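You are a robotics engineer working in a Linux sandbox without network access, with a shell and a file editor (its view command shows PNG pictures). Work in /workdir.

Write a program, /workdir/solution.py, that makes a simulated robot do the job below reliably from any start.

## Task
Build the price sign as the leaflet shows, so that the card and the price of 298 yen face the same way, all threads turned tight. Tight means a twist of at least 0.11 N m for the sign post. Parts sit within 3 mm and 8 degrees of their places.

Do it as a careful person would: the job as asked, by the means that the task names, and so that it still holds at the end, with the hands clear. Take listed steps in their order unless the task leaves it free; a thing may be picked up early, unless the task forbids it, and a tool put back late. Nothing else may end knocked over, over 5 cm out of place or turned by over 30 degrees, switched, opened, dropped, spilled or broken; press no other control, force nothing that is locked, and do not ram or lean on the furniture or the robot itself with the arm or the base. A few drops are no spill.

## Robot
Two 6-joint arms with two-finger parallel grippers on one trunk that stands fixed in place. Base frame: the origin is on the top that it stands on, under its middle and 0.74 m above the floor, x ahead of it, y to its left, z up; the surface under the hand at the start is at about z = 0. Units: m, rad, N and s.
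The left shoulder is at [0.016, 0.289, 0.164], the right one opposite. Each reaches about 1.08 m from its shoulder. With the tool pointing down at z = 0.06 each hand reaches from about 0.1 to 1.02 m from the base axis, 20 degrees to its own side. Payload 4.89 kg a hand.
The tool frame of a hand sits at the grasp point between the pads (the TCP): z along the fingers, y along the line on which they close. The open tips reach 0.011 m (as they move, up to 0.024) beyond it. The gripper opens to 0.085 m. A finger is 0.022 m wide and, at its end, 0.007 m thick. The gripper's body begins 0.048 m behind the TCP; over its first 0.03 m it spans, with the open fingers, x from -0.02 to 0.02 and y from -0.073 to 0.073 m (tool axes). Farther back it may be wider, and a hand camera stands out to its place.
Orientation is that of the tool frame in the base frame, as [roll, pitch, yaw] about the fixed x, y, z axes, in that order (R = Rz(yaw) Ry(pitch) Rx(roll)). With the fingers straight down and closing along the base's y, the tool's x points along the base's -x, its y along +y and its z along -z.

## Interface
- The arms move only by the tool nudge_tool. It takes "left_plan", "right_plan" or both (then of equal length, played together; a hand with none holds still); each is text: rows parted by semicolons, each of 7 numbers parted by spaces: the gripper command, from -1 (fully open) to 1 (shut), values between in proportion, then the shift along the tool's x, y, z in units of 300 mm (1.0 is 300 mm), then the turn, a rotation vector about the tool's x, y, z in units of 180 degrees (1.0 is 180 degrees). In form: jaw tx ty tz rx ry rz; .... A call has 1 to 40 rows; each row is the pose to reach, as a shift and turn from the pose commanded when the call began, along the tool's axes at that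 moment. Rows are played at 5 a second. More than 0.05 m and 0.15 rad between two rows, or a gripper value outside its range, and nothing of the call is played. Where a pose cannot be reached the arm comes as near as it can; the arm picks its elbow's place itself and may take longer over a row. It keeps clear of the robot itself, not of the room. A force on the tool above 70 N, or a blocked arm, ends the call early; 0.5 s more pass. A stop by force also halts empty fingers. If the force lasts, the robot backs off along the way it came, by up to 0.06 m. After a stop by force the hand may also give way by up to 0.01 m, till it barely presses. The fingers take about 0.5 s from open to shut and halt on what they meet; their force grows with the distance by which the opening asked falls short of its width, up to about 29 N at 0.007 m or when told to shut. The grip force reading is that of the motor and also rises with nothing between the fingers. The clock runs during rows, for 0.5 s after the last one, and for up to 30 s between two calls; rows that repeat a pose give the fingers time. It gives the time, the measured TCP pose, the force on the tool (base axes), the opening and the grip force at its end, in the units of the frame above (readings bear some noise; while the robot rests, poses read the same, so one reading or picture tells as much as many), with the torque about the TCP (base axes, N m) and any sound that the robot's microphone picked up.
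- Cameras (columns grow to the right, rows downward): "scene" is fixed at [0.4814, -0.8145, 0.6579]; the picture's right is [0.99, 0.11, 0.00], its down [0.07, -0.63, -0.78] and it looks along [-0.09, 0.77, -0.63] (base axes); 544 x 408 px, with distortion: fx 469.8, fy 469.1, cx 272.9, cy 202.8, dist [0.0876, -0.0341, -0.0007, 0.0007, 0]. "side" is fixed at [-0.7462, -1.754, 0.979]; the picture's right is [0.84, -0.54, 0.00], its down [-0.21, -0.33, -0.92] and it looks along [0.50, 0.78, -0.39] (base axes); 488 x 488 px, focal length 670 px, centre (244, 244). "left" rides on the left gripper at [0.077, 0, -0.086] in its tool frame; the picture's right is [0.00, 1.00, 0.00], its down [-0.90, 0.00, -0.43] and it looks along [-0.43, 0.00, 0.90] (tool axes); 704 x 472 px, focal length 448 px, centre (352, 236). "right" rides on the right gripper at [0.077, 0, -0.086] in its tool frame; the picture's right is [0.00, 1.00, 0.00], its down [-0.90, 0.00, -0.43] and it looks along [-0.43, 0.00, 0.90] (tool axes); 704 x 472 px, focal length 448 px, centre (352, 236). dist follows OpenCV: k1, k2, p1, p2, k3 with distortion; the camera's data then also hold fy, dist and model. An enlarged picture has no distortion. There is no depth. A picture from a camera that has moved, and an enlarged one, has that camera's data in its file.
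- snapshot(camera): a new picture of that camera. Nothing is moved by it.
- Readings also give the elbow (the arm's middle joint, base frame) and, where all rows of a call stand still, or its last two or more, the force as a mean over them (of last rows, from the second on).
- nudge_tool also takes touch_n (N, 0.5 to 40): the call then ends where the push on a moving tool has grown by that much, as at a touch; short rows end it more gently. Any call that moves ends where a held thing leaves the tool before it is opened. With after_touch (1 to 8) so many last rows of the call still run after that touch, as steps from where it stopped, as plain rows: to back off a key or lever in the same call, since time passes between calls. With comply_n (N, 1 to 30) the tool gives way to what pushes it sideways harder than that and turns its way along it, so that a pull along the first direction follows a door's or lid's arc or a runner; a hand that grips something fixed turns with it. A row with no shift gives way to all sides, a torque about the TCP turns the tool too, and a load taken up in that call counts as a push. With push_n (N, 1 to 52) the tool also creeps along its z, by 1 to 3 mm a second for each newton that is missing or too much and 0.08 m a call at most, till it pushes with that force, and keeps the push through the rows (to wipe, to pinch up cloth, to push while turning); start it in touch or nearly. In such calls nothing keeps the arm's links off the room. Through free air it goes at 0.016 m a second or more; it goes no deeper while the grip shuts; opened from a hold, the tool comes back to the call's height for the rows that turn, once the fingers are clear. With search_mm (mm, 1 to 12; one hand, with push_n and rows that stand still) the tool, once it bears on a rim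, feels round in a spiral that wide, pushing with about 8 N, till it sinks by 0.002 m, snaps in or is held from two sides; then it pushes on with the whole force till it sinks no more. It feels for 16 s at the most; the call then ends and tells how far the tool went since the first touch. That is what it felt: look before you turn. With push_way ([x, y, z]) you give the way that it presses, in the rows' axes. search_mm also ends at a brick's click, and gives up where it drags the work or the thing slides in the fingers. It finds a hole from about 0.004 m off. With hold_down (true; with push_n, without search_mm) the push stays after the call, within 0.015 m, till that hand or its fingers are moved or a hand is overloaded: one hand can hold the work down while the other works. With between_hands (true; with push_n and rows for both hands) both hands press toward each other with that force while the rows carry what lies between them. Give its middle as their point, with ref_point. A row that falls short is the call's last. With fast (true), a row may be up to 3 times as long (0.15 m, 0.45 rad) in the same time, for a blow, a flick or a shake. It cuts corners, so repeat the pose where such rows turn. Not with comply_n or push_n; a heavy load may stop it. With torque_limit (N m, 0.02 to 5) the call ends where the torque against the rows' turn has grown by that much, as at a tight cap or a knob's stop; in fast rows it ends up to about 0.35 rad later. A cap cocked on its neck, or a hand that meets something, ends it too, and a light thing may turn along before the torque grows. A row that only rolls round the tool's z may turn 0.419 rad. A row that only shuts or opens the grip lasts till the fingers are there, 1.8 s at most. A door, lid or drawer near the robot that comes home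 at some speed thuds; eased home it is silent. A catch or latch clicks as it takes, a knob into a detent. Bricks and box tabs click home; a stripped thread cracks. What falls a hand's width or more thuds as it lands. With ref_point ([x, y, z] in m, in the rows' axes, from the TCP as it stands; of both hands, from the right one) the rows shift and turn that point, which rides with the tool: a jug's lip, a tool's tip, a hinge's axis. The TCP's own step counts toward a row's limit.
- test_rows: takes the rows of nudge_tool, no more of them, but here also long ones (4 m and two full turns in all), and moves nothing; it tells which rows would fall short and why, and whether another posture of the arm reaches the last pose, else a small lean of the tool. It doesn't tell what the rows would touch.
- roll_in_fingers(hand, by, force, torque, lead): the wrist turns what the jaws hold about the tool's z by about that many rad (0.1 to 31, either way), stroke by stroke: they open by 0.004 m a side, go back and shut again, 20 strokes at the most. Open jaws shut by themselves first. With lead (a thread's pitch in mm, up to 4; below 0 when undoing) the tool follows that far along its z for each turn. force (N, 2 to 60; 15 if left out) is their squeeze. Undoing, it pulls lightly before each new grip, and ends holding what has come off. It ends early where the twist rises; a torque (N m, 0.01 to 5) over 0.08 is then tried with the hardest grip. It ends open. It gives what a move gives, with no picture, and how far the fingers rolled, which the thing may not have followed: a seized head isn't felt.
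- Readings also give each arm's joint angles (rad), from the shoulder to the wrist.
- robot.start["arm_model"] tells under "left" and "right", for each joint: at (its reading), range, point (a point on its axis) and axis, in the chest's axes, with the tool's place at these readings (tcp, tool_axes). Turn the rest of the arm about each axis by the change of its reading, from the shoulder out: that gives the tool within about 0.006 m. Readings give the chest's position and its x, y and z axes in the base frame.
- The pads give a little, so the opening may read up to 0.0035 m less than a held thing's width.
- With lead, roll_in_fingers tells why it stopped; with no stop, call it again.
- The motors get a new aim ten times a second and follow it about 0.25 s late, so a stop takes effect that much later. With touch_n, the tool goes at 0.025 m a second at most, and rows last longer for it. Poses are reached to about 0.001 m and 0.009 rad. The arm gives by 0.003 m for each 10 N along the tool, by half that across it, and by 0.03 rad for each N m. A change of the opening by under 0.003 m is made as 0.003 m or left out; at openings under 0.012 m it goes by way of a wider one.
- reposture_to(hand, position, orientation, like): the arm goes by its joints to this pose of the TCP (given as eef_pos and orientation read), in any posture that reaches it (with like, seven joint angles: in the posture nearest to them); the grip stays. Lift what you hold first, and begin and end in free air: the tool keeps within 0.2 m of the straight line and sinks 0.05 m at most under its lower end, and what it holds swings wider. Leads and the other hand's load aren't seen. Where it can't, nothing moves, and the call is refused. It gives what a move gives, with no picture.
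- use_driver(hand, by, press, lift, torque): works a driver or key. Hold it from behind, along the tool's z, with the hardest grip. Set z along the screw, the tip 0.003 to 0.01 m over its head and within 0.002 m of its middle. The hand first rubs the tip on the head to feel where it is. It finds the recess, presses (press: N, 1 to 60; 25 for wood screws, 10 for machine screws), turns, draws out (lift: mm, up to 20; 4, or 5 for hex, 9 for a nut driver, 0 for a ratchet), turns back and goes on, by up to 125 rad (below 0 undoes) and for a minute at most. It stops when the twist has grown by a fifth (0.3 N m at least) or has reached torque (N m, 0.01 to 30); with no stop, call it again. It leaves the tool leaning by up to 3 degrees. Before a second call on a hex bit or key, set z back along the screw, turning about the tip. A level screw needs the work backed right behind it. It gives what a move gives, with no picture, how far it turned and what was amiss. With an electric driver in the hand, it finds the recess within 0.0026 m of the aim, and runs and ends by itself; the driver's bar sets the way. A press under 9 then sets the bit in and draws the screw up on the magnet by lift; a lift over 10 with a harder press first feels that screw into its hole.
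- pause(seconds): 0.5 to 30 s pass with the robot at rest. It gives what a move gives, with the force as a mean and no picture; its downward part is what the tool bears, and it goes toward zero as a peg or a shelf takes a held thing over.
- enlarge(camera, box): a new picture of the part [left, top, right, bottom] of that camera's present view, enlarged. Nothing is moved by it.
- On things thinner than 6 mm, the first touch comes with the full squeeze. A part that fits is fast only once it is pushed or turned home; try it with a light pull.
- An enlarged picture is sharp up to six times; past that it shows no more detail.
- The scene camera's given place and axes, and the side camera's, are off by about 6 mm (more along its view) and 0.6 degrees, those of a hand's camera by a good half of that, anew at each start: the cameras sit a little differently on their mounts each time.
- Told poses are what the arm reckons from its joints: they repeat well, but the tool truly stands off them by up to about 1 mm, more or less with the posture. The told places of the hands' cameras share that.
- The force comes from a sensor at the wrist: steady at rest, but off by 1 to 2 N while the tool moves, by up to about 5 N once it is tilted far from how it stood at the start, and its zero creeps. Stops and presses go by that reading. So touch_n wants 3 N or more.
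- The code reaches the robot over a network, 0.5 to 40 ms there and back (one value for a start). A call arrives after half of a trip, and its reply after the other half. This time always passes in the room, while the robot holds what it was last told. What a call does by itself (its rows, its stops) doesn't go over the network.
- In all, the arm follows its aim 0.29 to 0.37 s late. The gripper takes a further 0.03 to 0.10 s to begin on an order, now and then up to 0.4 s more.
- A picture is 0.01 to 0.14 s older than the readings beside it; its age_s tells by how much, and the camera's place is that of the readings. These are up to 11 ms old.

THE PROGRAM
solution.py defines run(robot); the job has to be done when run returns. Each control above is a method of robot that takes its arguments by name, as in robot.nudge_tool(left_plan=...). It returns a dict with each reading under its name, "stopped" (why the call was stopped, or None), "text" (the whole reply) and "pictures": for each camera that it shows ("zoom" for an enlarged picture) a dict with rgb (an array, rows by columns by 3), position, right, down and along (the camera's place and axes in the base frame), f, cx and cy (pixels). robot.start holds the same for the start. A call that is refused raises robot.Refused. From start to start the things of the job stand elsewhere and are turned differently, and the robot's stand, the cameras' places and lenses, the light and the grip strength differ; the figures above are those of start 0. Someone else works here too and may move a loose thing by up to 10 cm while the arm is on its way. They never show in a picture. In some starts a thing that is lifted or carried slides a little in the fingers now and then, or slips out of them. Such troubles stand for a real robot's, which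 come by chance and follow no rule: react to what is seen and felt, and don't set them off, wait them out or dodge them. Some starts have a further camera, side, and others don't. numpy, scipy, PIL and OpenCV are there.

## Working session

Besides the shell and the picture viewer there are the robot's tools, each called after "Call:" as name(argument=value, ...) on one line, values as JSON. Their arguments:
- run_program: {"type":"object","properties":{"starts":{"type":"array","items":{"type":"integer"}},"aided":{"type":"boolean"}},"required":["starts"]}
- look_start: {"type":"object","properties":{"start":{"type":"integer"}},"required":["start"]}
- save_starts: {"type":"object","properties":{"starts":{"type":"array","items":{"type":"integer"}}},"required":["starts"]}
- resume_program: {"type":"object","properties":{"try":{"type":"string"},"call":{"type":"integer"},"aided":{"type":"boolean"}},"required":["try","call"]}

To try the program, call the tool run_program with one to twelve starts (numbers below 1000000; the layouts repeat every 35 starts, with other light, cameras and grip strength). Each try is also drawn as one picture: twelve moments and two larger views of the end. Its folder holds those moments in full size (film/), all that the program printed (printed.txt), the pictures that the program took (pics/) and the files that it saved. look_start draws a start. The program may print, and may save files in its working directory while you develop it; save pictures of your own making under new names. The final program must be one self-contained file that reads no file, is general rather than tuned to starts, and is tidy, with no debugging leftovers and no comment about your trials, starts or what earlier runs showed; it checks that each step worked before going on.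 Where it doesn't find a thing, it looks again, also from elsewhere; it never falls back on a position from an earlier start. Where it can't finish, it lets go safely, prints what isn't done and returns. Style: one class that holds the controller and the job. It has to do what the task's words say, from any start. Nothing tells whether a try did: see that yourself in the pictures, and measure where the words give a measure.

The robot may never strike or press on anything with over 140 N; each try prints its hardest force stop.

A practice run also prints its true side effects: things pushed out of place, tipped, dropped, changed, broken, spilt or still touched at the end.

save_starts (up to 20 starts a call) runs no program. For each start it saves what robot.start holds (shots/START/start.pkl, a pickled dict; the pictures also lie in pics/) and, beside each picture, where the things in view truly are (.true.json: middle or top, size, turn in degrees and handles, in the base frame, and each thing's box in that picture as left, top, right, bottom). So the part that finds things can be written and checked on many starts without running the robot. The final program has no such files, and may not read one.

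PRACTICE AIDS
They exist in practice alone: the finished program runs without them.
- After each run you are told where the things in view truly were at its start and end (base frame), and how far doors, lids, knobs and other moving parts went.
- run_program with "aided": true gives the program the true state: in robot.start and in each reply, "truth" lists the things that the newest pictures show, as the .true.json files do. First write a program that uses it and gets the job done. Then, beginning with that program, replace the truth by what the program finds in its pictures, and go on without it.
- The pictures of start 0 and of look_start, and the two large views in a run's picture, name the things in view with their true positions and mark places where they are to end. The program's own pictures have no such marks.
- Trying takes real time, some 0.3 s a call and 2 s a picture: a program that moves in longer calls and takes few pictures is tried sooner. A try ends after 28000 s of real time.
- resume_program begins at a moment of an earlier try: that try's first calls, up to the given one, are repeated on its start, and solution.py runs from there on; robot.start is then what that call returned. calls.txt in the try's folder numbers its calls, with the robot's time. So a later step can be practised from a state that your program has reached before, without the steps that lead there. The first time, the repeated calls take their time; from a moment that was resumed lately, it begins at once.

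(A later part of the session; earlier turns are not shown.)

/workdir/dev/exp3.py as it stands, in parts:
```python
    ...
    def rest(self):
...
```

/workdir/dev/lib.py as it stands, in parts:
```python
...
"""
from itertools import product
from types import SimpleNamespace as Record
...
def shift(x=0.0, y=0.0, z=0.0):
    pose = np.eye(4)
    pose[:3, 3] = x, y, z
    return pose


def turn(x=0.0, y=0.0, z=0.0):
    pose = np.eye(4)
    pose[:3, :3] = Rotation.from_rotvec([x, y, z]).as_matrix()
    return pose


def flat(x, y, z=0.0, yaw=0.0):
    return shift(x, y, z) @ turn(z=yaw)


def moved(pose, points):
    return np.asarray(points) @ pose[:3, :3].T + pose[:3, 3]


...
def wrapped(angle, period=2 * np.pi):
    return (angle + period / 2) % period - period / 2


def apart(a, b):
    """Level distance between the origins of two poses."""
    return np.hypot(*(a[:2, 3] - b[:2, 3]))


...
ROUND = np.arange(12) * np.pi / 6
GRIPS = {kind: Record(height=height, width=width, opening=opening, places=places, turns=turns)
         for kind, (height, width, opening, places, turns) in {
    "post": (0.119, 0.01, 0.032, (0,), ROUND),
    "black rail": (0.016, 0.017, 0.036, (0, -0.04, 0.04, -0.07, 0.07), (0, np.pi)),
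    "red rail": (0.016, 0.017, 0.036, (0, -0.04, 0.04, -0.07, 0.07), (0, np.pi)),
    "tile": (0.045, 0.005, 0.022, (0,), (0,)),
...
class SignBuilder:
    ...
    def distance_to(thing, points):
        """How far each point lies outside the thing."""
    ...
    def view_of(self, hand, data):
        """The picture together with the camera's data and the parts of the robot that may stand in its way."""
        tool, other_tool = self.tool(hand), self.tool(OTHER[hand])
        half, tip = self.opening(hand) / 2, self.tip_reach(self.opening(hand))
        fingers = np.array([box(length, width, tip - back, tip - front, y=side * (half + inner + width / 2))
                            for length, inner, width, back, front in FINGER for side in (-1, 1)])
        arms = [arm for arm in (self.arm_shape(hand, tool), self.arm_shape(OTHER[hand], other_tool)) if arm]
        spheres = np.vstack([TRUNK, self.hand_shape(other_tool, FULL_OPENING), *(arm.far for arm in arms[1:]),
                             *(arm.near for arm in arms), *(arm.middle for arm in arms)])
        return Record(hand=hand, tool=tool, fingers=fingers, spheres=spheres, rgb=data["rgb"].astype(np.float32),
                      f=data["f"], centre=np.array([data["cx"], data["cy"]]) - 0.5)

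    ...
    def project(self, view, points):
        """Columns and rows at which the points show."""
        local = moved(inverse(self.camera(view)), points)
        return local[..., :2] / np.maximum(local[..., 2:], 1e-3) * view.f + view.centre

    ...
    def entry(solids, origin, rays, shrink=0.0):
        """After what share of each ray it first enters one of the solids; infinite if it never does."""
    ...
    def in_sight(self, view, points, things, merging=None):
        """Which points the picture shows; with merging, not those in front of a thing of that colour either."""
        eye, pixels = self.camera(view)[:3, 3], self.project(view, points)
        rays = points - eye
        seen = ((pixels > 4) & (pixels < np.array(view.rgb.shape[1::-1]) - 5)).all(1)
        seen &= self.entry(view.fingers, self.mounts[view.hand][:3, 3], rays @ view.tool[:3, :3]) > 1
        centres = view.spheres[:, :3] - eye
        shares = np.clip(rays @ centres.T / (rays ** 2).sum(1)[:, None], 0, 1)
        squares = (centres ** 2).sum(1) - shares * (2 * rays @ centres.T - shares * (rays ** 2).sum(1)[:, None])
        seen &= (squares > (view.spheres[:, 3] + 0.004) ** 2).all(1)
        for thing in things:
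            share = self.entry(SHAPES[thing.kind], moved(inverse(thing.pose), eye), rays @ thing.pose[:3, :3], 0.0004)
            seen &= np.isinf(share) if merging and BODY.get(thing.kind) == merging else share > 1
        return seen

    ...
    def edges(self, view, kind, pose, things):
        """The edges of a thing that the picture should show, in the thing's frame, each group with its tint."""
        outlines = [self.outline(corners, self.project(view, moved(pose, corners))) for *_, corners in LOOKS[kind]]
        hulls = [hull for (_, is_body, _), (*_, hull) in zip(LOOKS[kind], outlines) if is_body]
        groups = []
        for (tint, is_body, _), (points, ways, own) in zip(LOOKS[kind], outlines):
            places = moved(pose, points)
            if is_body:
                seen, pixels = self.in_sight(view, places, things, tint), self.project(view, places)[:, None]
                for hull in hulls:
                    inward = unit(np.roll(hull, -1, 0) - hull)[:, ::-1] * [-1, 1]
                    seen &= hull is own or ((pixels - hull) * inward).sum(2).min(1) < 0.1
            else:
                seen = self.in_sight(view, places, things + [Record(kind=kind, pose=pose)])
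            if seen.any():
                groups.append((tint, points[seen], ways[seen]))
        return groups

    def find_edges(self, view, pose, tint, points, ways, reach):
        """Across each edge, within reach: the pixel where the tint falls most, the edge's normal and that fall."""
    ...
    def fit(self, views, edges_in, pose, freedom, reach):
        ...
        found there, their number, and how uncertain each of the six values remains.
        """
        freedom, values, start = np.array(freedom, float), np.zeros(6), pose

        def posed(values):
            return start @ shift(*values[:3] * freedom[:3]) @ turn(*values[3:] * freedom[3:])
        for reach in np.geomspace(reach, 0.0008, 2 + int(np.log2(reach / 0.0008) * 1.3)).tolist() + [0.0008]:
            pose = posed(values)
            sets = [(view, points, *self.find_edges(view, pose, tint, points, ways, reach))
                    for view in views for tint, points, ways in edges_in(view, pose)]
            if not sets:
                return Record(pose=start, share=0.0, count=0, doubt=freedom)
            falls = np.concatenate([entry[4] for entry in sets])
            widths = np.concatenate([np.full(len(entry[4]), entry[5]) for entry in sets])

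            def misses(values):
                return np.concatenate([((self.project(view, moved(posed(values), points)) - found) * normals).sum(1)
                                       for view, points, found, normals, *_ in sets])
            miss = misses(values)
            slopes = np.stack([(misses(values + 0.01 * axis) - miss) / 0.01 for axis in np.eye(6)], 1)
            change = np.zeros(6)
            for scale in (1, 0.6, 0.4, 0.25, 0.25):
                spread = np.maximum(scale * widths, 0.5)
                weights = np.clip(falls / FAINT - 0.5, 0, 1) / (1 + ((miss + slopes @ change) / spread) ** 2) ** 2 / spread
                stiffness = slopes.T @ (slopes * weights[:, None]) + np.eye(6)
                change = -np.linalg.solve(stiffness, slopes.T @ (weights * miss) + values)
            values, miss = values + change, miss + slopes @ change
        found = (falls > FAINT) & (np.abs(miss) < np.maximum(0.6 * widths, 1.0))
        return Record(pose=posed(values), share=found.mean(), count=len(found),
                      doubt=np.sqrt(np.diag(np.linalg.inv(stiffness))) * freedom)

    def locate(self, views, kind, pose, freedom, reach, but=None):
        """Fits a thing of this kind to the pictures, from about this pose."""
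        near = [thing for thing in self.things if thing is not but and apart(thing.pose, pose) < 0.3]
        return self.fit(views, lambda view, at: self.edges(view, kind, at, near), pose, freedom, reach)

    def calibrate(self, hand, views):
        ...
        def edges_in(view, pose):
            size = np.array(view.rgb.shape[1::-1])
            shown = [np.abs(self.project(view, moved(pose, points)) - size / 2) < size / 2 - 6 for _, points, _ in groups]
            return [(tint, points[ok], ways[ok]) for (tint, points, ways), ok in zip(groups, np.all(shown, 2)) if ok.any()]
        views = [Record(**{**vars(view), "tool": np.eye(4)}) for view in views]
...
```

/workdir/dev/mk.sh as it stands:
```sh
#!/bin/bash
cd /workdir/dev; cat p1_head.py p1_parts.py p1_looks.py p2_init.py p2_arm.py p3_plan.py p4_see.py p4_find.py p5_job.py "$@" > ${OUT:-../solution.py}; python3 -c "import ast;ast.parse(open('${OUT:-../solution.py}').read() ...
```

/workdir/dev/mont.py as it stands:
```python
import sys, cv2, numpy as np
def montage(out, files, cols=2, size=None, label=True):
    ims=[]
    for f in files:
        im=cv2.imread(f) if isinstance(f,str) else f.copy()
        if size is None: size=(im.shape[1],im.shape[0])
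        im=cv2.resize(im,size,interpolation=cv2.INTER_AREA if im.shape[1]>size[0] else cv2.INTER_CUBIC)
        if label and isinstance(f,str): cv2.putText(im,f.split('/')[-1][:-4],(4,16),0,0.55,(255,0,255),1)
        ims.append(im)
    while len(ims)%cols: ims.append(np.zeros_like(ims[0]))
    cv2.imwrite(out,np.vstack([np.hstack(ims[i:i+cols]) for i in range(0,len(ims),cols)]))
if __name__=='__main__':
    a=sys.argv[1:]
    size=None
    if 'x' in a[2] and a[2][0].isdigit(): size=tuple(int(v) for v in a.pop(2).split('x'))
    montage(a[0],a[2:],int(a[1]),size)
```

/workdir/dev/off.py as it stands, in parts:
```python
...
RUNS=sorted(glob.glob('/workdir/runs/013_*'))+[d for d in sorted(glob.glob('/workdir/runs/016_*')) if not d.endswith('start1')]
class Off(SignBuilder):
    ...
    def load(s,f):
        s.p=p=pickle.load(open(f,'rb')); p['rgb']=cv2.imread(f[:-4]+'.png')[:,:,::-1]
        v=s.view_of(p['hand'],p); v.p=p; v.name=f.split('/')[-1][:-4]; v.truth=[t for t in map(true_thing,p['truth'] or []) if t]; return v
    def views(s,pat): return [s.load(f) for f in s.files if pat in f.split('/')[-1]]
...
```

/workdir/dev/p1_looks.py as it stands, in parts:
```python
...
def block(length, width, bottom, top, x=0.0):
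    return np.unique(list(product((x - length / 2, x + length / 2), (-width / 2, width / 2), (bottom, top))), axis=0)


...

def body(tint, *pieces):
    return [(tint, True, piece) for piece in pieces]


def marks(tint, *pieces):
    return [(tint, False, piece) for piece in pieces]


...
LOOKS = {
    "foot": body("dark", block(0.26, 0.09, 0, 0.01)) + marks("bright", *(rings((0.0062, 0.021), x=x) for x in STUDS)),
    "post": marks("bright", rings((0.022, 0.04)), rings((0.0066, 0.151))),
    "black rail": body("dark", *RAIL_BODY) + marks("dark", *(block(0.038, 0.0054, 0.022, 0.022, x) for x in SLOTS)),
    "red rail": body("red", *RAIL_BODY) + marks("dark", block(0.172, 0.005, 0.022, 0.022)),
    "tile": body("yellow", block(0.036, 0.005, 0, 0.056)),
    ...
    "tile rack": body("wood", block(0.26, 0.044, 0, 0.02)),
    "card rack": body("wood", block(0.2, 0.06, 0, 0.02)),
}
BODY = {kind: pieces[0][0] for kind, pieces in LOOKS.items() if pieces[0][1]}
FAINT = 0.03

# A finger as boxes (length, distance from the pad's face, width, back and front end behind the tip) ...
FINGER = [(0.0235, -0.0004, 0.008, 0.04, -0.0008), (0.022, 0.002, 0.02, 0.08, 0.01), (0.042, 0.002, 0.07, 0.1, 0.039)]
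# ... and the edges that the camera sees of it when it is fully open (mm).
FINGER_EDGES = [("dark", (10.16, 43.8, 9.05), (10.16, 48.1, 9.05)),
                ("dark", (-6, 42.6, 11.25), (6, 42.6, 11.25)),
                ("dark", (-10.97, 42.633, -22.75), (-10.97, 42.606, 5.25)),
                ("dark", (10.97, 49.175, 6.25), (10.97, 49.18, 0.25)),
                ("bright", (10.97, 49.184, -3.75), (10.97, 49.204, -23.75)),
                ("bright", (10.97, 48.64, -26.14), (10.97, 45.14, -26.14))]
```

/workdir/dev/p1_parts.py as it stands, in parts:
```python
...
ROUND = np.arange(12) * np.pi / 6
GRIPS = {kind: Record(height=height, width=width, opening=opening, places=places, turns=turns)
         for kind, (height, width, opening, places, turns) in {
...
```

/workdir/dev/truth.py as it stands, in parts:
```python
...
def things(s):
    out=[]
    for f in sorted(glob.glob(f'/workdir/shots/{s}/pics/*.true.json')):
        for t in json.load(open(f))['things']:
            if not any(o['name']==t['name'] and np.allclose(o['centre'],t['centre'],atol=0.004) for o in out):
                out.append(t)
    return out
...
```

View /workdir/dev/m1.png

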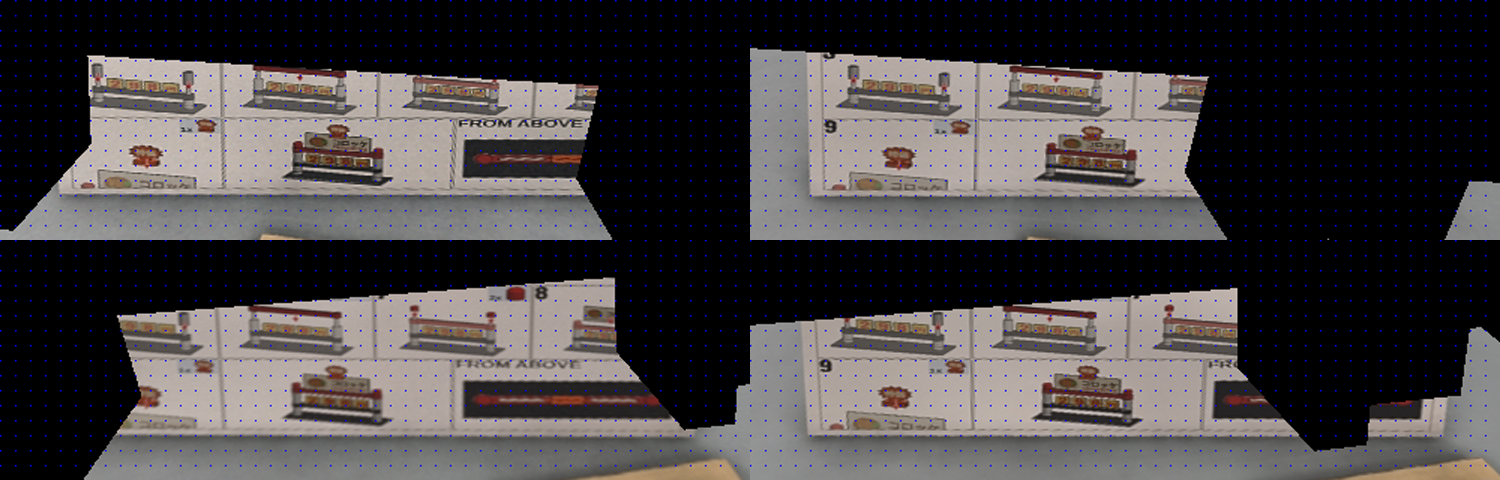

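```bash
cd /workdir/dev; python3 - <<'E'
s=open('p1_looks.py').read()
s=s.replace('''    "card rack": body("wood", block(0.2, 0.06, 0, 0.02)),
''','''    "card rack": body("wood", block(0.2, 0.06, 0, 0.02)),
    "leaflet": marks("dark", sheet(0.059, 0.193, 0.012, 0.036)) + marks("bright", sheet(-0.21, 0.21, 0, 0.184)),
''')
s=s.replace('def body(','''def sheet(left, right, front, back):
    """A patch on the leaflet's slope."""
    return np.array([(x, y, 0.002 + 1.428 * y) for x in (left, right) for y in (front, back)])


def body(''')
s=s.replace('FAINT = 0.03','''FAINT = 0.03
# The least and the most redness, yellowness and brightness (the table's is 1) of each tint.
COLOURS = {"red": ((0.27, -0.1, 0.2), (1, 0.13, 1.1)), "orange": ((0.22, 0.14, 0.2), (1, 0.6, 1.1)),
           "yellow": ((-0.05, 0.26, 0.4), (0.15, 1, 2)), "wood": ((0.045, 0.075, 0.55), (0.16, 0.25, 1.5)),
           "dark": ((-1, -0.1, 0), (1, 0.1, 0.6)), "bright": ((-0.05, -0.1, 1.16), (0.07, 0.08, 9))}
# What stands on the table, in the order in which it is looked for: how many, and the height of its underside.
STOCK = {"leaflet": (1, 0), "foot": (1, 0), "tile rack": (1, 0), "card rack": (1, 0), "peg block": (1, 0),
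         "post": (2, 0.012), "red rail": (1, 0), "black rail": (1, 0), "flag": (1, 0), "cap": (2, 0), "tube": (2, 0)}
TABLE = (-0.05, -0.7), (0.72, 0.68)
CELL = 0.002''')
open('p1_looks.py','w').write(s)
s=open('p4_see.py').read()
s=s.replace('''        for thing in things:
            share =''','''        for thing in things:
            share =''')
s=s.replace("things + [Record(kind=kind, pose=pose)])",'things + [Record(kind=kind, pose=pose)] * (kind != "leaflet"))')
open('p4_see.py','w').write(s)
E
cat > p4_find.py <<'E'
    # ------------------------------------------------------------------ finding things

    def shows(self, view, tint):
        """For each pixel of the picture, whether it has this colour."""
        colours = cv2.GaussianBlur(view.rgb, (0, 0), 0.7) / self.greys[view.hand]
        sparse = colours[::4, ::4]
        greys = sparse[(sparse.min(2) > 0.5) & (np.ptp(sparse, axis=2) < 0.08)]
        colours /= np.median(greys) if len(greys) else 1.0
        measures = np.dstack([self.tint(colours, "red"), self.tint(colours, "yellow"), colours.mean(2)])
        return ((measures > COLOURS[tint][0]) & (measures < COLOURS[tint][1])).all(2).astype(np.float32)

    def colour_map(self, views, tint, xs, ys, height, things):
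        """For each cell of a level grid, the share of the pictures in which it has this colour."""
        grid = np.stack([*np.meshgrid(xs, ys), np.full((len(ys), len(xs)), height)], -1)
        coarse, votes, voters = grid[2::4, 2::4], 0.01, 0.1
        for view in views:
            seen = self.in_sight(view, coarse.reshape(-1, 3), things).reshape(coarse.shape[:2])
            seen = cv2.resize(seen.astype(np.float32), grid.shape[1::-1]) > 0.99
            pixels = self.project(view, grid).clip(-9, 999).astype(np.float32)
            votes = votes + seen * cv2.remap(self.shows(view, tint), pixels, None, cv2.INTER_LINEAR)
            voters = voters + seen
        return (votes / voters).astype(np.float32)

    def candidates(self, views, kind, rest, area, things):
        """Poses in the area at which a patch of colour has the shape of this thing resting so, the best first."""
        tint, _, corners = LOOKS[kind][0]
        corners = moved(rest, corners)
        middle = corners.mean(0)
        xs, ys = (np.arange(low, high, CELL) for low, high in zip(*area))
        colour = self.colour_map(views, tint, xs, ys, middle[2], things)
        radii = np.hypot(*(corners - middle)[:, :2].T)
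        size, is_round = int(radii.max() / CELL) + 6, len(corners) > 20 and rest[2, 2] > 0.99
        yaws, scores = np.arange(1 if is_round else 36) * np.pi / 36, []
        for yaw in yaws:
            cells = moved(turn(z=yaw), corners - middle)[:, :2] / CELL + size
            inside = np.zeros((2 * size + 1,) * 2, np.float32)
            cv2.fillConvexPoly(inside, cv2.convexHull(np.round(cells * 16).astype(np.int32)), 1.0, shift=4)
            around = cv2.dilate(inside, np.ones((9, 9))) - cv2.dilate(inside, np.ones((3, 3)))
            scores.append(cv2.filter2D(colour, -1, inside / inside.sum() - around / around.sum(), borderType=0))
        best = np.max(scores, 0)
        rows, columns = np.nonzero((best >= cv2.dilate(best, np.ones((11, 11)))) & (best > 0.15))
        for row, column in sorted(zip(rows, columns), key=lambda cell: -best[cell])[:8]:
            yaw = yaws[np.argmax([score[row, column] for score in scores])]
            yaw = wrapped(yaw + np.pi / 2, np.pi) - np.pi / 2
            yield flat(xs[column], ys[row], 0, yaw) @ shift(*-middle[:2]) @ rest, best[row, column]

    def search(self, views, kind, rest, area=TABLE, but=None):
        """The fits of those things of this kind in the area that are not known yet, the surest first."""
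        known, found = [thing for thing in self.things if thing is not but], []
        for pose, score in self.candidates(views, kind, rest, area, known):
            centre = moved(pose, self.corners(kind).mean(0)[None])
            if any(self.distance_to(thing, centre)[0] < 0.003 for thing in known):
                continue
            shown = [view for view in views if self.in_sight(view, moved(pose, LOOKS[kind][0][2]), []).any()]
            fit = self.locate(shown, kind, pose, self.looseness(kind, 0.008), 0.01, but)
            fit.score = score
            if fit.count > 20 and all(apart(fit.pose, other.pose) > 0.015 for other in found):
                found.append(fit)
        return sorted(found, key=lambda fit: -fit.share - fit.score)

    @staticmethod
    def looseness(kind, play):
        """The freedom of a thing that stands on the table."""
        is_round = kind in GRIPS and GRIPS[kind].turns is ROUND
        return play, play, 0, 0, 0, 0 if is_round else play * 10

E
OUT=lib.py ./mk.sh x_truth.py
cat > t8.py <<'E'
from off import *
for d in [RUNS[int(i)] for i in sys.argv[1:]]:
    o=Off(d); vs=o.views('survey'); T=[t for v in vs for t in v.truth]; out=[]; t0=time.time()
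    for kind,(n,z) in STOCK.items():
        fs=o.search(vs,kind,shift(z=z)); s=kind+':'
        for i,f in enumerate(fs[:n+1]):
            t=min([t for t in T if t.kind==kind],key=lambda t:apart(t.pose,f.pose),default=None); e=apart(t.pose,f.pose)*1000 if t else -1
            if i<n: o.things.append(Record(kind=kind,name=kind,pose=f.pose)); s+=' %.2f/%.2f e%.1f'%(f.score,f.share,e)
            else: s+=' (%.2f/%.2f)'%(f.score,f.share)
        out.append(s+(' MISSING' if len(fs)<n else ''))
    print(d[-7:],'%.0fs'%(time.time()-t0),' | '.join(out),flush=True)
E
python3 t8.py 0 2 4 6 8 10 12 > a.txt & python3 t8.py 1 3 5 7 9 11; wait; cat a.txt
```

```text
_start1 25s leaflet: 0.64/0.63 e2.0 (0.72/0.25) | foot: 0.95/0.82 e1.5 (0.40/0.22) | tile rack: 0.57/0.76 e-1.0 (0.52/0.36) | card rack: 0.72/0.88 e1.2 (0.61/0.40) | peg block: 0.80/0.65 e0.8 (0.53/0.34) | post: 0.60/0.93 e0.6 0.62/0.85 e1.3 (0.69/0.54) | red rail: 0.77/0.81 e1.5 | black rail: 0.47/0.22 e777.9 (0.47/0.21) | flag: 0.69/0.76 e1.3 (0.18/0.10) | cap: 0.87/0.79 e1.4 0.86/0.79 e1.7 | tube: 0.69/0.72 e0.8 0.65/0.64 e1.2 (0.58/0.20)
_start3 28s leaflet: 0.43/0.73 e1.9 (0.54/0.23) | foot: 0.95/0.89 e0.9 (0.21/0.37) | tile rack: 0.62/0.76 e1.4 (0.46/0.43) | card rack: 0.68/0.70 e0.4 (0.61/0.46) | peg block: 0.81/0.81 e0.6 (0.50/0.43) | post: 0.57/0.97 e0.6 0.52/0.91 e0.7 (0.53/0.44) | red rail: 0.85/0.97 e1.0 (0.22/0.10) | black rail: 0.61/0.66 e8.8 (0.61/0.66) | flag: 0.72/0.93 e1.1 | cap: 0.86/0.95 e1.1 0.87/0.88 e0.5 | tube: 0.53/0.78 e1.0 0.66/0.07 e416.1 (0.50/0.08)
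start11 23s leaflet: 0.50/0.22 e347.7 (0.50/0.22) | foot: 0.25/0.23 e644.9 (0.41/0.02) | tile rack: 0.56/0.78 e-1.0 (0.45/0.51) | card rack: 0.52/0.81 e-1.0 (0.61/0.31) | peg block: 0.81/0.82 e-1.0 (0.47/0.52) | post: 0.55/0.99 e1.0 0.56/0.87 e1.6 (0.68/0.67) | red rail: 0.73/0.90 e1.1 (0.72/0.60) | black rail: 0.59/0.19 e591.9 (0.48/0.00) | flag: 0.61/0.73 e1.5 (0.19/0.10) | cap: 0.89/0.89 e1.5 0.85/0.89 e1.0 (0.39/0.25) | tube: 0.68/0.69 e1.4 0.66/0.68 e0.7 (0.58/0.31)
_start4 26s leaflet: 0.57/0.81 e0.4 (0.66/0.18) | foot: 0.94/0.84 e0.7 (0.54/0.28) | tile rack: 0.67/0.68 e-1.0 (0.39/0.45) | card rack: 0.75/0.78 e0.3 (0.61/0.43) | peg block: 0.82/0.66 e0.7 (0.52/0.42) | post: 0.65/0.55 e146.9 0.65/0.49 e300.9 (0.50/0.33) | red rail: 0.79/0.93 e0.8 (0.80/0.64) | black rail: 0.56/0.47 e6.6 (0.43/0.15) | flag: 0.62/0.85 e0.7 | cap: 0.87/0.85 e0.9 0.86/0.77 e0.5 | tube: 0.57/0.07 e351.2 0.53/0.09 e262.3 (0.54/0.08)
_start6 24s leaflet: 0.42/0.67 e2.0 (0.56/0.26) | foot: 0.94/0.75 e1.1 (0.44/0.25) | tile rack: 0.61/0.80 e-1.0 (0.39/0.36) | card rack: 0.78/0.52 e1.6 (0.62/0.43) | peg block: 0.83/0.70 e1.0 (0.46/0.23) | post: 0.55/0.87 e0.3 0.53/0.83 e0.5 (0.64/0.57) | red rail: 0.81/0.75 e1.8 (0.81/0.48) | black rail: 0.49/0.61 e6.3 (0.46/0.21) | flag: 0.73/0.81 e0.3 | cap: 0.90/0.90 e0.5 0.90/0.80 e0.4 | tube: 0.64/0.86 e0.7 0.65/0.76 e0.2 (0.55/0.07)
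_start8 26s leaflet: 0.46/0.63 e1.3 (0.59/0.21) | foot: 0.95/0.78 e0.4 (0.41/0.30) | tile rack: 0.60/0.75 e2.2 (0.52/0.46) | card rack: 0.67/0.69 e1.8 (0.62/0.34) | peg block: 0.81/0.62 e0.9 (0.42/0.42) | post: 0.57/0.86 e0.1 0.63/0.61 e305.7 (0.64/0.47) | red rail: 0.85/0.80 e1.2 (0.15/0.06) | black rail: 0.55/0.69 e7.8 (0.56/0.65) | flag: 0.66/0.86 e0.6 | cap: 0.84/0.88 e1.1 0.81/0.87 e1.0 | tube: 0.64/0.79 e0.7 0.53/0.52 e268.9 (0.56/0.28)
_start0 26s leaflet: 0.54/0.48 e0.2 (0.74/0.22) | foot: 0.94/0.81 e1.6 (0.52/0.20) | tile rack: 0.58/0.73 e-1.0 (0.46/0.42) | card rack: 0.71/0.86 e-1.0 (0.69/0.41) | peg block: 0.81/0.69 e0.2 (0.62/0.42) | post: 0.51/0.90 e0.5 0.45/0.93 e1.5 (0.63/0.62) | red rail: 0.81/0.76 e2.0 (0.80/0.61) | black rail: 0.73/0.61 e4.4 (0.76/0.55) | flag: 0.71/0.87 e1.4 (0.19/0.07) | cap: 0.85/0.91 e1.1 0.86/0.87 e1.8 | tube: 0.59/0.88 e1.2 0.63/0.72 e1.0 (0.57/0.07)
_start2 23s leaflet: 0.50/0.69 e1.5 (0.59/0.19) | foot: 0.94/0.83 e0.9 (0.42/0.24) | tile rack: 0.69/0.84 e1.6 (0.38/0.41) | card rack: 0.67/0.66 e1.3 (0.61/0.44) | peg block: 0.81/0.74 e0.9 (0.41/0.38) | post: 0.52/0.84 e0.6 0.58/0.57 e218.4 (0.56/0.46) | red rail: 0.82/0.67 e5.7 | black rail: 0.47/0.24 e747.0 (0.48/0.23) | flag: 0.65/0.87 e0.4 | cap: 0.83/0.88 e0.6 0.82/0.82 e0.4 | tube: 0.56/0.76 e0.8 0.50/0.53 e220.4 (0.53/0.14)
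start10 27s leaflet: 0.45/0.60 e1.7 (0.63/0.22) | foot: 0.93/0.76 e0.3 (0.27/0.17) | tile rack: 0.56/0.62 e1.9 (0.41/0.40) | card rack: 0.76/0.73 e-1.0 (0.62/0.63) | peg block: 0.81/0.85 e0.6 (0.22/0.23) | post: 0.52/1.00 e0.7 0.64/0.63 e192.3 (0.59/0.58) | red rail: 0.79/0.69 e4.3 (0.16/0.06) | black rail: 0.54/0.50 e7.3 (0.86/0.16) | flag: 0.71/0.99 e1.0 (0.28/0.10) | cap: 0.87/0.85 e0.7 0.87/0.79 e1.2 | tube: 0.59/0.81 e0.1 0.50/0.49 e114.1 (0.53/0.07)
start12 24s leaflet: 0.45/0.58 e1.2 (0.52/0.25) | foot: 0.94/0.86 e0.7 (0.41/0.31) | tile rack: 0.68/0.86 e-1.0 (0.45/0.43) | card rack: 0.75/0.87 e-1.0 (0.58/0.33) | peg block: 0.77/0.69 e1.0 (0.48/0.44) | post: 0.57/0.97 e1.1 0.58/0.94 e1.0 (0.66/0.56) | red rail: 0.73/0.71 e5.8 (0.19/0.09) | black rail: 0.65/0.66 e7.3 (0.66/0.62) | flag: 0.56/0.93 e0.8 | cap: 0.86/0.92 e0.8 0.86/0.87 e1.1 (0.29/0.74) | tube: 0.65/0.89 e0.7 0.66/0.84 e1.0 (0.55/0.12)
_start5 24s leaflet: 0.42/0.71 e1.2 (0.67/0.25) | foot: 0.91/0.59 e2.3 (0.52/0.34) | tile rack: 0.62/0.74 e2.9 (0.54/0.49) | card rack: 0.60/0.80 e-1.0 (0.61/0.41) | peg block: 0.80/0.67 e0.3 (0.59/0.25) | post: 0.64/0.71 e261.0 0.58/0.77 e0.4 (0.55/0.78) | red rail: 0.79/0.70 e0.9 (0.18/0.06) | black rail: 0.69/0.55 e8.7 (0.67/0.52) | flag: 0.53/0.76 e1.0 | cap: 0.87/0.83 e0.4 0.87/0.74 e0.6 | tube: 0.62/0.90 e0.4 0.55/0.50 e317.3 (0.53/0.27)
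_start7 26s leaflet: 0.47/0.73 e1.1 (0.56/0.28) | foot: 0.95/0.88 e0.5 (0.53/0.37) | tile rack: 0.70/0.81 e-1.0 (0.38/0.46) | card rack: 0.66/0.75 e1.1 (0.62/0.45) | peg block: 0.82/0.71 e0.1 (0.50/0.26) | post: 0.56/0.95 e0.2 0.56/0.94 e0.4 (0.64/0.57) | red rail: 0.79/0.90 e0.3 (0.18/0.08) | black rail: 0.59/0.68 e6.1 (0.58/0.66) | flag: 0.71/0.97 e0.7 (0.20/0.06) | cap: 0.89/0.92 e0.2 0.87/0.93 e0.6 | tube: 0.64/0.82 e0.3 0.52/0.11 e278.7 (0.53/0.09)
_start9 20s leaflet: 0.69/0.79 e1.2 (0.68/0.21) | foot: 0.95/0.87 e0.8 (0.43/0.04) | tile rack: 0.62/0.95 e-1.0 (0.40/0.41) | card rack: 0.65/0.78 e-1.0 (0.61/0.41) | peg block: 0.81/0.83 e0.7 (0.49/0.37) | post: 0.53/0.97 e0.6 0.56/0.89 e0.9 (0.64/0.73) | red rail: 0.79/0.97 e0.8 (0.78/0.68) | black rail: 0.60/0.66 e9.4 (0.59/0.65) | flag: 0.67/0.89 e1.0 | cap: 0.85/0.93 e0.3 0.84/0.94 e0.4 | tube: 0.65/0.82 e0.5 0.64/0.83 e0.3 (0.54/0.09)
```

```bash
cd /workdir/dev; rm -f m1.png; cat > t9.py <<'E'
from off import *
ims=[]
for i in (5,1,2):
    o=Off(RUNS[i]); vs=o.views('survey'); xs,ys=(np.arange(a,b,CELL) for a,b in zip(*TABLE))
    m=o.colour_map(vs,'dark',xs,ys,0.011,[]); im=cv2.cvtColor((m*255).astype(np.uint8),cv2.COLOR_GRAY2BGR)
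    n=sum(o.colour_map([v],'dark',xs,ys,0.011,[])!=np.float32(0.1) for v in vs); im[n==0]=(255,0,0); im[(n==1)&(m<0.3)]=(90,0,0)
    for t in o.load(o.files[20]).p['things']:
        if t['kind'] in('black rail','foot'):
            for x in(-.105,.105): cv2.circle(im,tuple(((moved(t['pose'],[x,0,0])[:2]-TABLE[0])/CELL).astype(int).tolist()),3,(0,0,255),-1)
    ims.append(im)
o=Off(RUNS[5]); vs=o.views('survey'); ims.append(np.vstack([cv2.resize(vs[k].rgb[:,:,::-1].astype(np.uint8),(385,230)) for k in (1,4,5)]))
montage('m1.png',ims,4)
E
python3 t9.py
```

```text
(no output)
```

View /workdir/dev/m1.png

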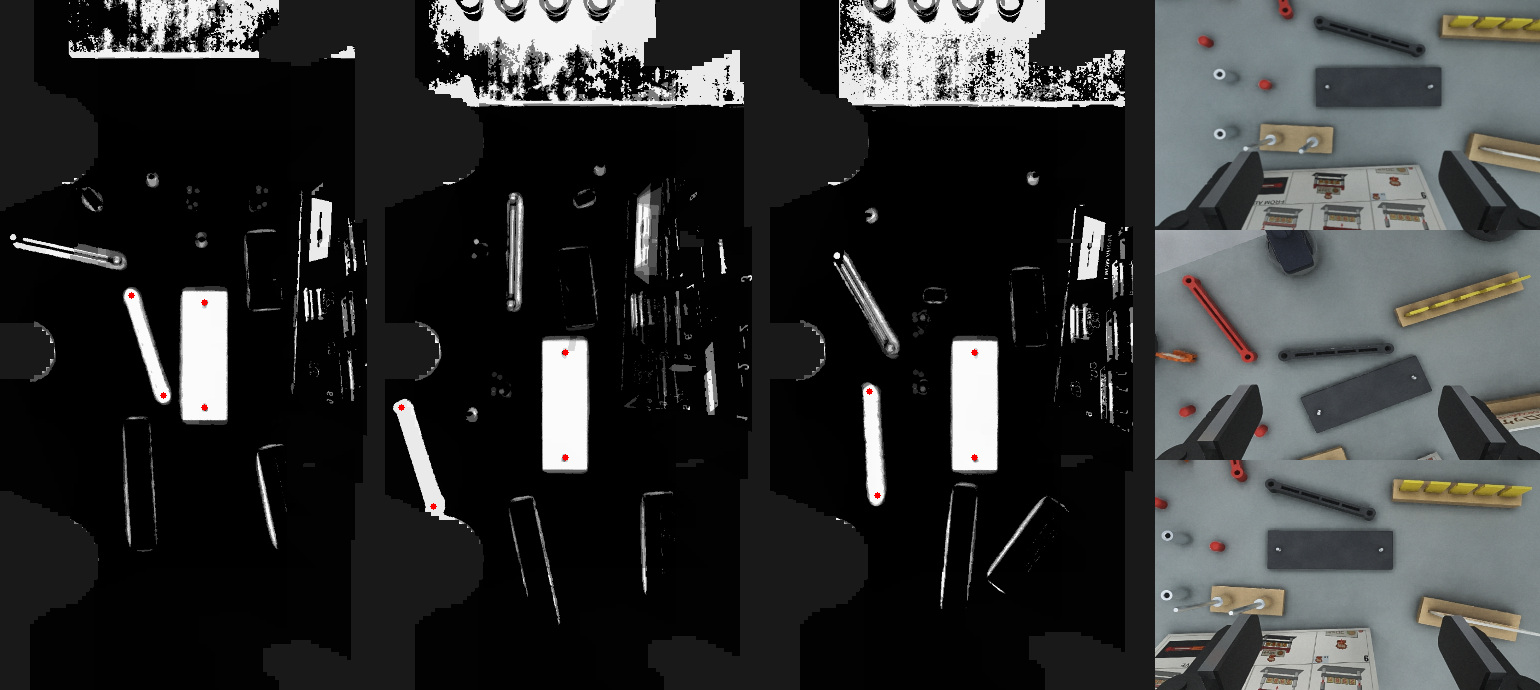

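```bash
cd /workdir/dev; python3 - <<'E'
s=open('p1_looks.py').read()
s=s.replace('"dark": ((-1, -0.1, 0), (1, 0.1, 0.6))','"dark": ((-0.06, -0.08, 0), (0.05, 0.04, 0.62))')
s=s.replace('STOCK = {"leaflet": (1, 0), "foot": (1, 0), "tile rack": (1, 0), "card rack": (1, 0), "peg block": (1, 0),\n         "post": (2, 0.012), "red rail": (1, 0), "black rail": (1, 0), "flag"','STOCK = {"foot": (1, 0), "tile rack": (1, 0), "card rack": (1, 0), "peg block": (1, 0), "post": (2, 0.012),\n         "red rail": (1, 0), "black rail": (1, 0), "leaflet": (1, 0), "flag"')
open('p1_looks.py','w').write(s)
s=open('p4_see.py').read()
s=s.replace('''            if seen.any():
                groups.append((tint, points[seen], ways[seen]))
''','''            groups.append((tint, points[seen], ways[seen]))
''')
s=s.replace('''            sets = [(view, points, *self.find_edges(view, pose, tint, points, ways, reach))
                    for view in views for tint, points, ways in edges_in(view, pose)]
''','''            sets = [(view, points, *self.find_edges(view, pose, tint, points, ways, reach), piece)
                    for view in views for piece, (tint, points, ways) in enumerate(edges_in(view, pose)) if len(points)]
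''')
s=s.replace('''            widths = np.concatenate([np.full(len(entry[4]), entry[5]) for entry in sets])
''','''            widths, pieces = np.vstack([np.tile(entry[5:], (len(entry[4]), 1)) for entry in sets]).T
''')
s=s.replace('''        return Record(pose=posed(values), share=found.mean(), count=len(found),
''','''        sizes = np.bincount(pieces.astype(int))[pieces.astype(int)]
        return Record(pose=posed(values), share=np.average(found, weights=np.minimum(sizes, 20) / sizes), count=len(found),
''')
s=s.replace("np.all(shown, 2)) if ok.any()]","np.all(shown, 2))]")
s=s.replace("rgb=data[\"rgb\"].astype(np.float32),\n","rgb=data[\"rgb\"].astype(np.float32), masks={},\n")
open('p4_see.py','w').write(s)
s=open('p4_find.py').read()
a=s.index('    def shows'); b=s.index('    def colour_map')
s=s[:a]+'''    def shows(self, view, tint):
        """For each pixel of the picture, whether it has this colour."""
        if not view.masks:
            colours = cv2.GaussianBlur(view.rgb, (0, 0), 0.7) / self.greys[view.hand]
            sparse = colours[::4, ::4]
            greys = sparse[(sparse.min(2) > 0.5) & (np.ptp(sparse, axis=2) < 0.08)]
            colours /= np.median(greys) if len(greys) else 1.0
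            measures = np.dstack([self.tint(colours, "red"), self.tint(colours, "yellow"), colours.mean(2)])
            view.masks = {name: cv2.inRange(measures, *limits) for name, limits in COLOURS.items()}
        return view.masks[tint].astype(np.float32) / 255

'''+s[b:]
a=s.index('    def candidates'); b=s.index('    def search')
s=s[:a]+'''    def candidates(self, views, kind, rest, area, things):
        """Poses in the area at which a patch of colour has the shape of this thing resting so, with their scores."""
        tint, _, first = LOOKS[kind][0]
        middle = moved(rest, first).mean(0)
        pieces = [moved(rest, corners) - middle for _, is_body, corners in LOOKS[kind] if is_body or corners is first]
        pieces = [corners for corners in pieces if corners[:, 2].min() < 0.005]
        xs, ys = (np.arange(low, high, CELL) for low, high in zip(*area))
        colour = self.colour_map(views, tint, xs, ys, middle[2], things)
        radius = np.hypot(*np.vstack(pieces)[:, :2].T).max()
        size, count = int(radius / CELL) + 6, 1 if kind in ROUND_KINDS and rest[2, 2] > 0.99 else 12 + int(radius / 0.002)
        best, yaws = np.full(colour.shape, -1.0), np.zeros(colour.shape)
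        for yaw in np.linspace(-np.pi, 0, count, endpoint=False):
            inside = np.zeros((2 * size + 1,) * 2, np.float32)
            for corners in pieces:
                cells = moved(turn(z=yaw), corners)[:, :2] / CELL + size
                cv2.fillConvexPoly(inside, cv2.convexHull(np.round(cells * 16).astype(np.int32)), 1.0, shift=4)
            around = cv2.dilate(inside, np.ones((9, 9))) - cv2.dilate(inside, np.ones((3, 3)))
            score = cv2.filter2D(colour, -1, inside / inside.sum() - 1.3 * around / around.sum(), borderType=0)
            yaws[score > best], best = yaw, np.maximum(best, score)
        peaks = np.argwhere((best >= cv2.dilate(best, np.ones((11, 11)))) & (best > max(0.12, best.max() / 3)))
        for row, column in sorted(peaks, key=lambda cell: -best[tuple(cell)]):
            centre = np.array([[xs[column], ys[row], middle[2]]])
            if all(self.distance_to(thing, centre)[0] > 0.003 for thing in things):
                yield flat(*centre[0, :2], 0, yaws[row, column]) @ shift(*-middle[:2]) @ rest, best[row, column]

    def search(self, views, kind, rest, area=TABLE, but=None):
        """The fits of those things of this kind in the area that are not known yet, the surest first."""
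        known, found = [thing for thing in self.things if thing is not but], []
        for pose, score in islice(self.candidates(views, kind, rest, area, known), 7):
            shown = [view for view in views if self.in_sight(view, moved(pose, LOOKS[kind][0][2]), []).any()]
            fit = self.locate(shown, kind, pose, self.looseness(kind, 0.008), 0.01, but)
            fit.score = score
            if fit.count > 20 and all(apart(fit.pose, other.pose) > 0.015 for other in found):
                found.append(fit)
        return sorted(found, key=lambda fit: -fit.share - fit.score / 2)

    @staticmethod
    def looseness(kind, play):
        """The freedom of a thing that stands on the table."""
        return play, play, 0, 0, 0, 0 if kind in ROUND_KINDS else play * 10

'''
open('p4_find.py','w').write(s)
s=open('p1_head.py').read().replace('import product','import islice, product'); open('p1_head.py','w').write(s)
s=open('p1_parts.py').read().replace('GRIPS = {','ROUND_KINDS = ("post", "tube", "cap")\nGRIPS = {'); open('p1_parts.py','w').write(s)
E
OUT=lib.py ./mk.sh x_truth.py; sed -i "s/s=kind+':'/s=kind[:1]+kind[-3:]/; s/' %.2f\/%.2f e%.1f'%(f.score,f.share,e)/' %.0f\/%.0f e%.0f'%(f.score*100,f.share*100,e)/; s/' (%.2f\/%.2f)'%(f.score,f.share)/' (%.0f\/%.0f)'%(f.score*100,f.share*100)/" t8.py; python3 t8.py 0 2 4 6 8 10 12 > a.txt & python3 t8.py 1 3 5 7 9 11; wait; cat a.txt
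```

```text
_start1 22s foot 93/84 e1 (33/21) | tack 60/76 e-1 (51/53) | cack 75/87 e1 (62/40) | pock 81/65 e1 (49/34) | post 60/93 e1 62/85 e1 (69/43) | rail 81/80 e2 | bail 33/86 e2 (30/18) | llet 53/43 e584 (53/33) | flag 66/78 e1 | ccap 85/79 e2 MISSING | tube 69/73 e1 64/64 e1 (57/27)
_start3 25s foot 94/95 e1 | tack 58/76 e1 (33/43) | cack 69/70 e0 (60/46) | pock 81/81 e1 (39/43) | post 57/98 e1 51/93 e1 (46/73) | rail 89/96 e1 | bail 56/89 e1 (29/32) | llet 44/20 e365 (47/17) | flag 66/91 e1 | ccap 84/95 e1 86/88 e1 (32/22) | tube 64/78 e1 46/67 e1 (62/7)
start11 22s foot 92/88 e1 | tack 60/79 e-1 (49/33) | cack 66/81 e-1 (62/45) | pock 83/82 e-1 (36/42) | post 55/99 e1 56/88 e2 (69/50) | rail 85/91 e1 | bail 52/87 e1 (30/25) | llet 40/41 e21 (43/20) | flag 56/73 e2 | ccap 88/89 e1 81/89 e1 | tube 69/69 e1 66/68 e1 (54/30)
_start4 24s foot 91/85 e1 (31/14) | tack 67/68 e-1 (33/55) | cack 77/78 e0 (61/43) | pock 82/66 e1 (43/42) | post 47/78 e2 65/49 e147 (65/44) | rail 88/93 e1 | bail 51/67 e1 (29/28) | llet 32/31 e21 (64/15) | flag 59/82 e1 | ccap 86/85 e1 85/77 e0 | tube 65/71 e1 47/11 e199 (54/7)
_start6 24s foot 91/83 e1 (32/14) | tack 68/80 e-1 (31/36) | cack 78/52 e2 (62/30) | pock 83/70 e1 (37/26) | post 55/86 e0 53/83 e1 (64/50) | rail 85/76 e2 | bail 39/82 e1 (31/24) | llet 46/24 e700 (33/24) | flag 70/79 e0 | ccap 88/90 e0 89/80 e0 (31/28) | tube 64/86 e1 65/76 e0 (47/20)
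_start8 22s foot 93/86 e0 (31/15) | tack 66/75 e2 (51/40) | cack 66/69 e2 (62/34) | pock 81/62 e1 (32/42) | post 53/94 e0 57/86 e0 (63/48) | rail 88/80 e1 | bail 51/89 e0 (42/36) | llet 43/51 e21 (27/41) | flag 62/86 e1 | ccap 82/95 e1 83/88 e1 | tube 64/79 e1 63/78 e1 (51/28)
_start0 24s foot 93/85 e2 | tack 63/73 e-1 (35/42) | cack 72/86 e-1 (67/41) | pock 81/69 e0 (59/42) | post 51/92 e1 58/52 e98 (63/46) | rail 84/82 e2 | bail 70/88 e1 (36/29) | llet 72/22 e731 (37/32) | flag 67/87 e1 | ccap 84/91 e1 84/87 e2 | tube 63/72 e1 45/48 e150 (47/19)
_start2 21s foot 92/86 e1 (33/19) | tack 70/84 e2 (47/55) | cack 68/66 e1 (61/43) | pock 82/74 e1 (33/38) | post 50/99 e1 52/88 e1 (58/53) | rail 82/89 e0 | bail 38/78 e2 (36/33) | llet 41/29 e563 (51/23) | flag 62/85 e0 | ccap 81/88 e1 80/82 e0 (36/30) | tube 58/77 e1 59/75 e0 (49/16)
start10 23s foot 90/79 e0 (30/17) | tack 63/62 e2 (35/25) | cack 73/73 e-1 (63/42) | pock 83/85 e1 | post 51/100 e1 49/97 e1 (64/50) | rail 83/86 e1 | bail 48/70 e1 (44/32) | llet 42/26 e20 (55/19) | flag 65/99 e1 (24/6) | ccap 85/85 e1 85/79 e1 | tube 64/88 e0 59/81 e0 (42/12)
start12 22s foot 92/89 e1 | tack 65/86 e-1 (32/43) | cack 77/87 e-1 (60/41) | pock 79/69 e1 (36/44) | post 57/97 e1 57/96 e1 (65/50) | rail 86/94 e1 | bail 64/90 e1 (43/30) | llet 44/42 e26 (28/46) | flag 53/90 e1 | ccap 83/92 e1 84/87 e1 | tube 65/89 e1 66/83 e1 (48/12)
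_start5 24s foot 87/63 e2 | tack 69/74 e3 (53/37) | cack 62/94 e-1 (61/41) | pock 81/67 e0 (53/25) | post 58/78 e0 54/78 e1 (62/59) | rail 85/71 e1 | bail 61/80 e3 (32/28) | llet 62/26 e824 (49/29) | flag 49/77 e1 | ccap 86/83 e0 85/74 e1 (29/30) | tube 62/90 e0 64/85 e0 (47/27)
_start7 23s foot 94/94 e0 | tack 69/81 e-1 (28/46) | cack 67/75 e1 (62/45) | pock 81/71 e0 (32/36) | post 56/95 e0 56/95 e0 (64/52) | rail 80/91 e0 | bail 47/92 e1 (29/27) | llet 44/21 e397 (41/21) | flag 69/97 e1 | ccap 86/93 e1 86/92 e0 | tube 64/82 e0 48/23 e433 (64/9)
_start9 20s foot 93/91 e1 | tack 68/95 e-1 (39/59) | cack 66/78 e-1 (30/66) | pock 81/83 e1 (33/56) | post 52/97 e1 56/90 e1 (64/52) | rail 88/97 e1 (31/26) | bail 50/87 e1 (27/24) | llet 31/79 e1 (51/29) | flag 64/87 e1 | ccap 83/93 e0 82/94 e0 | tube 65/82 e0 64/83 e0 (47/17)
```

```bash
cd /workdir/dev; python3 - <<'E'
s=open('p1_looks.py').read()
s=s.replace('"bright": ((-0.05','"ink": ((-0.06, -0.08, 0), (1, 0.08, 0.62)),\n           "bright": ((-0.05').replace('marks("dark", sheet(','marks("ink", sheet(')
s=s.replace('''"peg block": (1, 0), "post": (2, 0.012),
         "red rail": (1, 0), "black rail": (1, 0), "leaflet": (1, 0), "flag"''','''"peg block": (1, 0), "red rail": (1, 0),
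         "black rail": (1, 0), "leaflet": (1, 0), "post": (2, 0.012), "flag"''')
open('p1_looks.py','w').write(s)
s=open('p4_find.py').read()
s=s.replace("area, known), 7):","area, known), 14):").replace('''self.looseness(kind, 0.008), 0.01, but)''','''self.looseness(kind, 0.008), 0.006 if kind in ROUND_KINDS else 0.012, but)''')
open('p4_find.py','w').write(s)
E
OUT=lib.py ./mk.sh x_truth.py; sed -i "s/out.append(s+/(kind in ('leaflet','post','cap','tube')) and out.append(s+/" t8.py; python3 t8.py 0 2 4 6 8 10 12 > a.txt & python3 t8.py 1 3 5 7 9 11; wait; cat a.txt
```

```text
_start1 27s llet 57/62 e2 (53/43) | post 60/93 e1 62/85 e1 (69/43) | ccap 86/79 e1 85/79 e2 | tube 69/73 e1 64/64 e1 (55/20)
_start3 25s llet 36/73 e2 (33/40) | post 57/98 e1 51/93 e1 (46/73) | ccap 84/95 e1 86/88 e1 | tube 52/78 e1 46/67 e1 (49/14)
start11 25s llet 34/65 e0 (47/23) | post 55/99 e1 56/88 e2 (69/50) | ccap 88/89 e1 81/89 e1 | tube 69/69 e1 66/68 e1 (54/31)
_start4 27s llet 50/80 e0 (64/14) | post 42/86 e1 47/78 e2 (65/49) | ccap 86/85 e1 85/79 e0 | tube 65/71 e1 65/69 e2 (47/11)
_start6 25s llet 34/68 e2 (46/24) | post 55/86 e0 53/83 e1 (64/50) | ccap 88/90 e0 89/80 e0 | tube 64/86 e1 65/76 e0 (40/23)
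_start8 27s llet 34/75 e1 (49/24) | post 53/94 e0 57/86 e0 (63/48) | ccap 82/95 e1 83/88 e1 | tube 64/79 e1 63/78 e1 (52/23)
_start0 26s llet 43/49 e0 (72/19) | post 51/92 e1 45/94 e2 (58/52) | ccap 84/91 e1 84/87 e2 | tube 58/88 e1 63/72 e1 (43/18)
_start2 25s llet 43/74 e2 (51/25) | post 50/99 e1 52/88 e1 (58/53) | ccap 81/88 e1 80/82 e0 | tube 58/77 e1 55/76 e1 (40/19)
start10 26s llet 34/63 e2 (55/19) | post 51/100 e1 49/97 e1 (64/50) | ccap 85/85 e1 85/79 e1 | tube 64/88 e0 59/81 e0 (49/13)
start12 24s llet 32/60 e1 (46/25) | post 57/97 e1 57/96 e1 (65/50) | ccap 83/92 e1 84/87 e1 | tube 65/89 e1 66/83 e1 (50/25)
_start5 25s llet 34/73 e1 (62/29) | post 58/78 e0 54/78 e1 (62/59) | ccap 86/83 e0 85/74 e1 | tube 62/90 e0 64/85 e0 (47/27)
_start7 28s llet 43/73 e1 (35/53) | post 56/95 e0 56/95 e0 (64/52) | ccap 88/92 e0 86/93 e1 | tube 64/82 e0 45/23 e385 (42/18)
_start9 22s llet 63/79 e1 (51/29) | post 52/97 e1 56/90 e1 (64/52) | ccap 83/93 e0 82/94 e0 | tube 65/82 e0 64/83 e0 (47/17)
```

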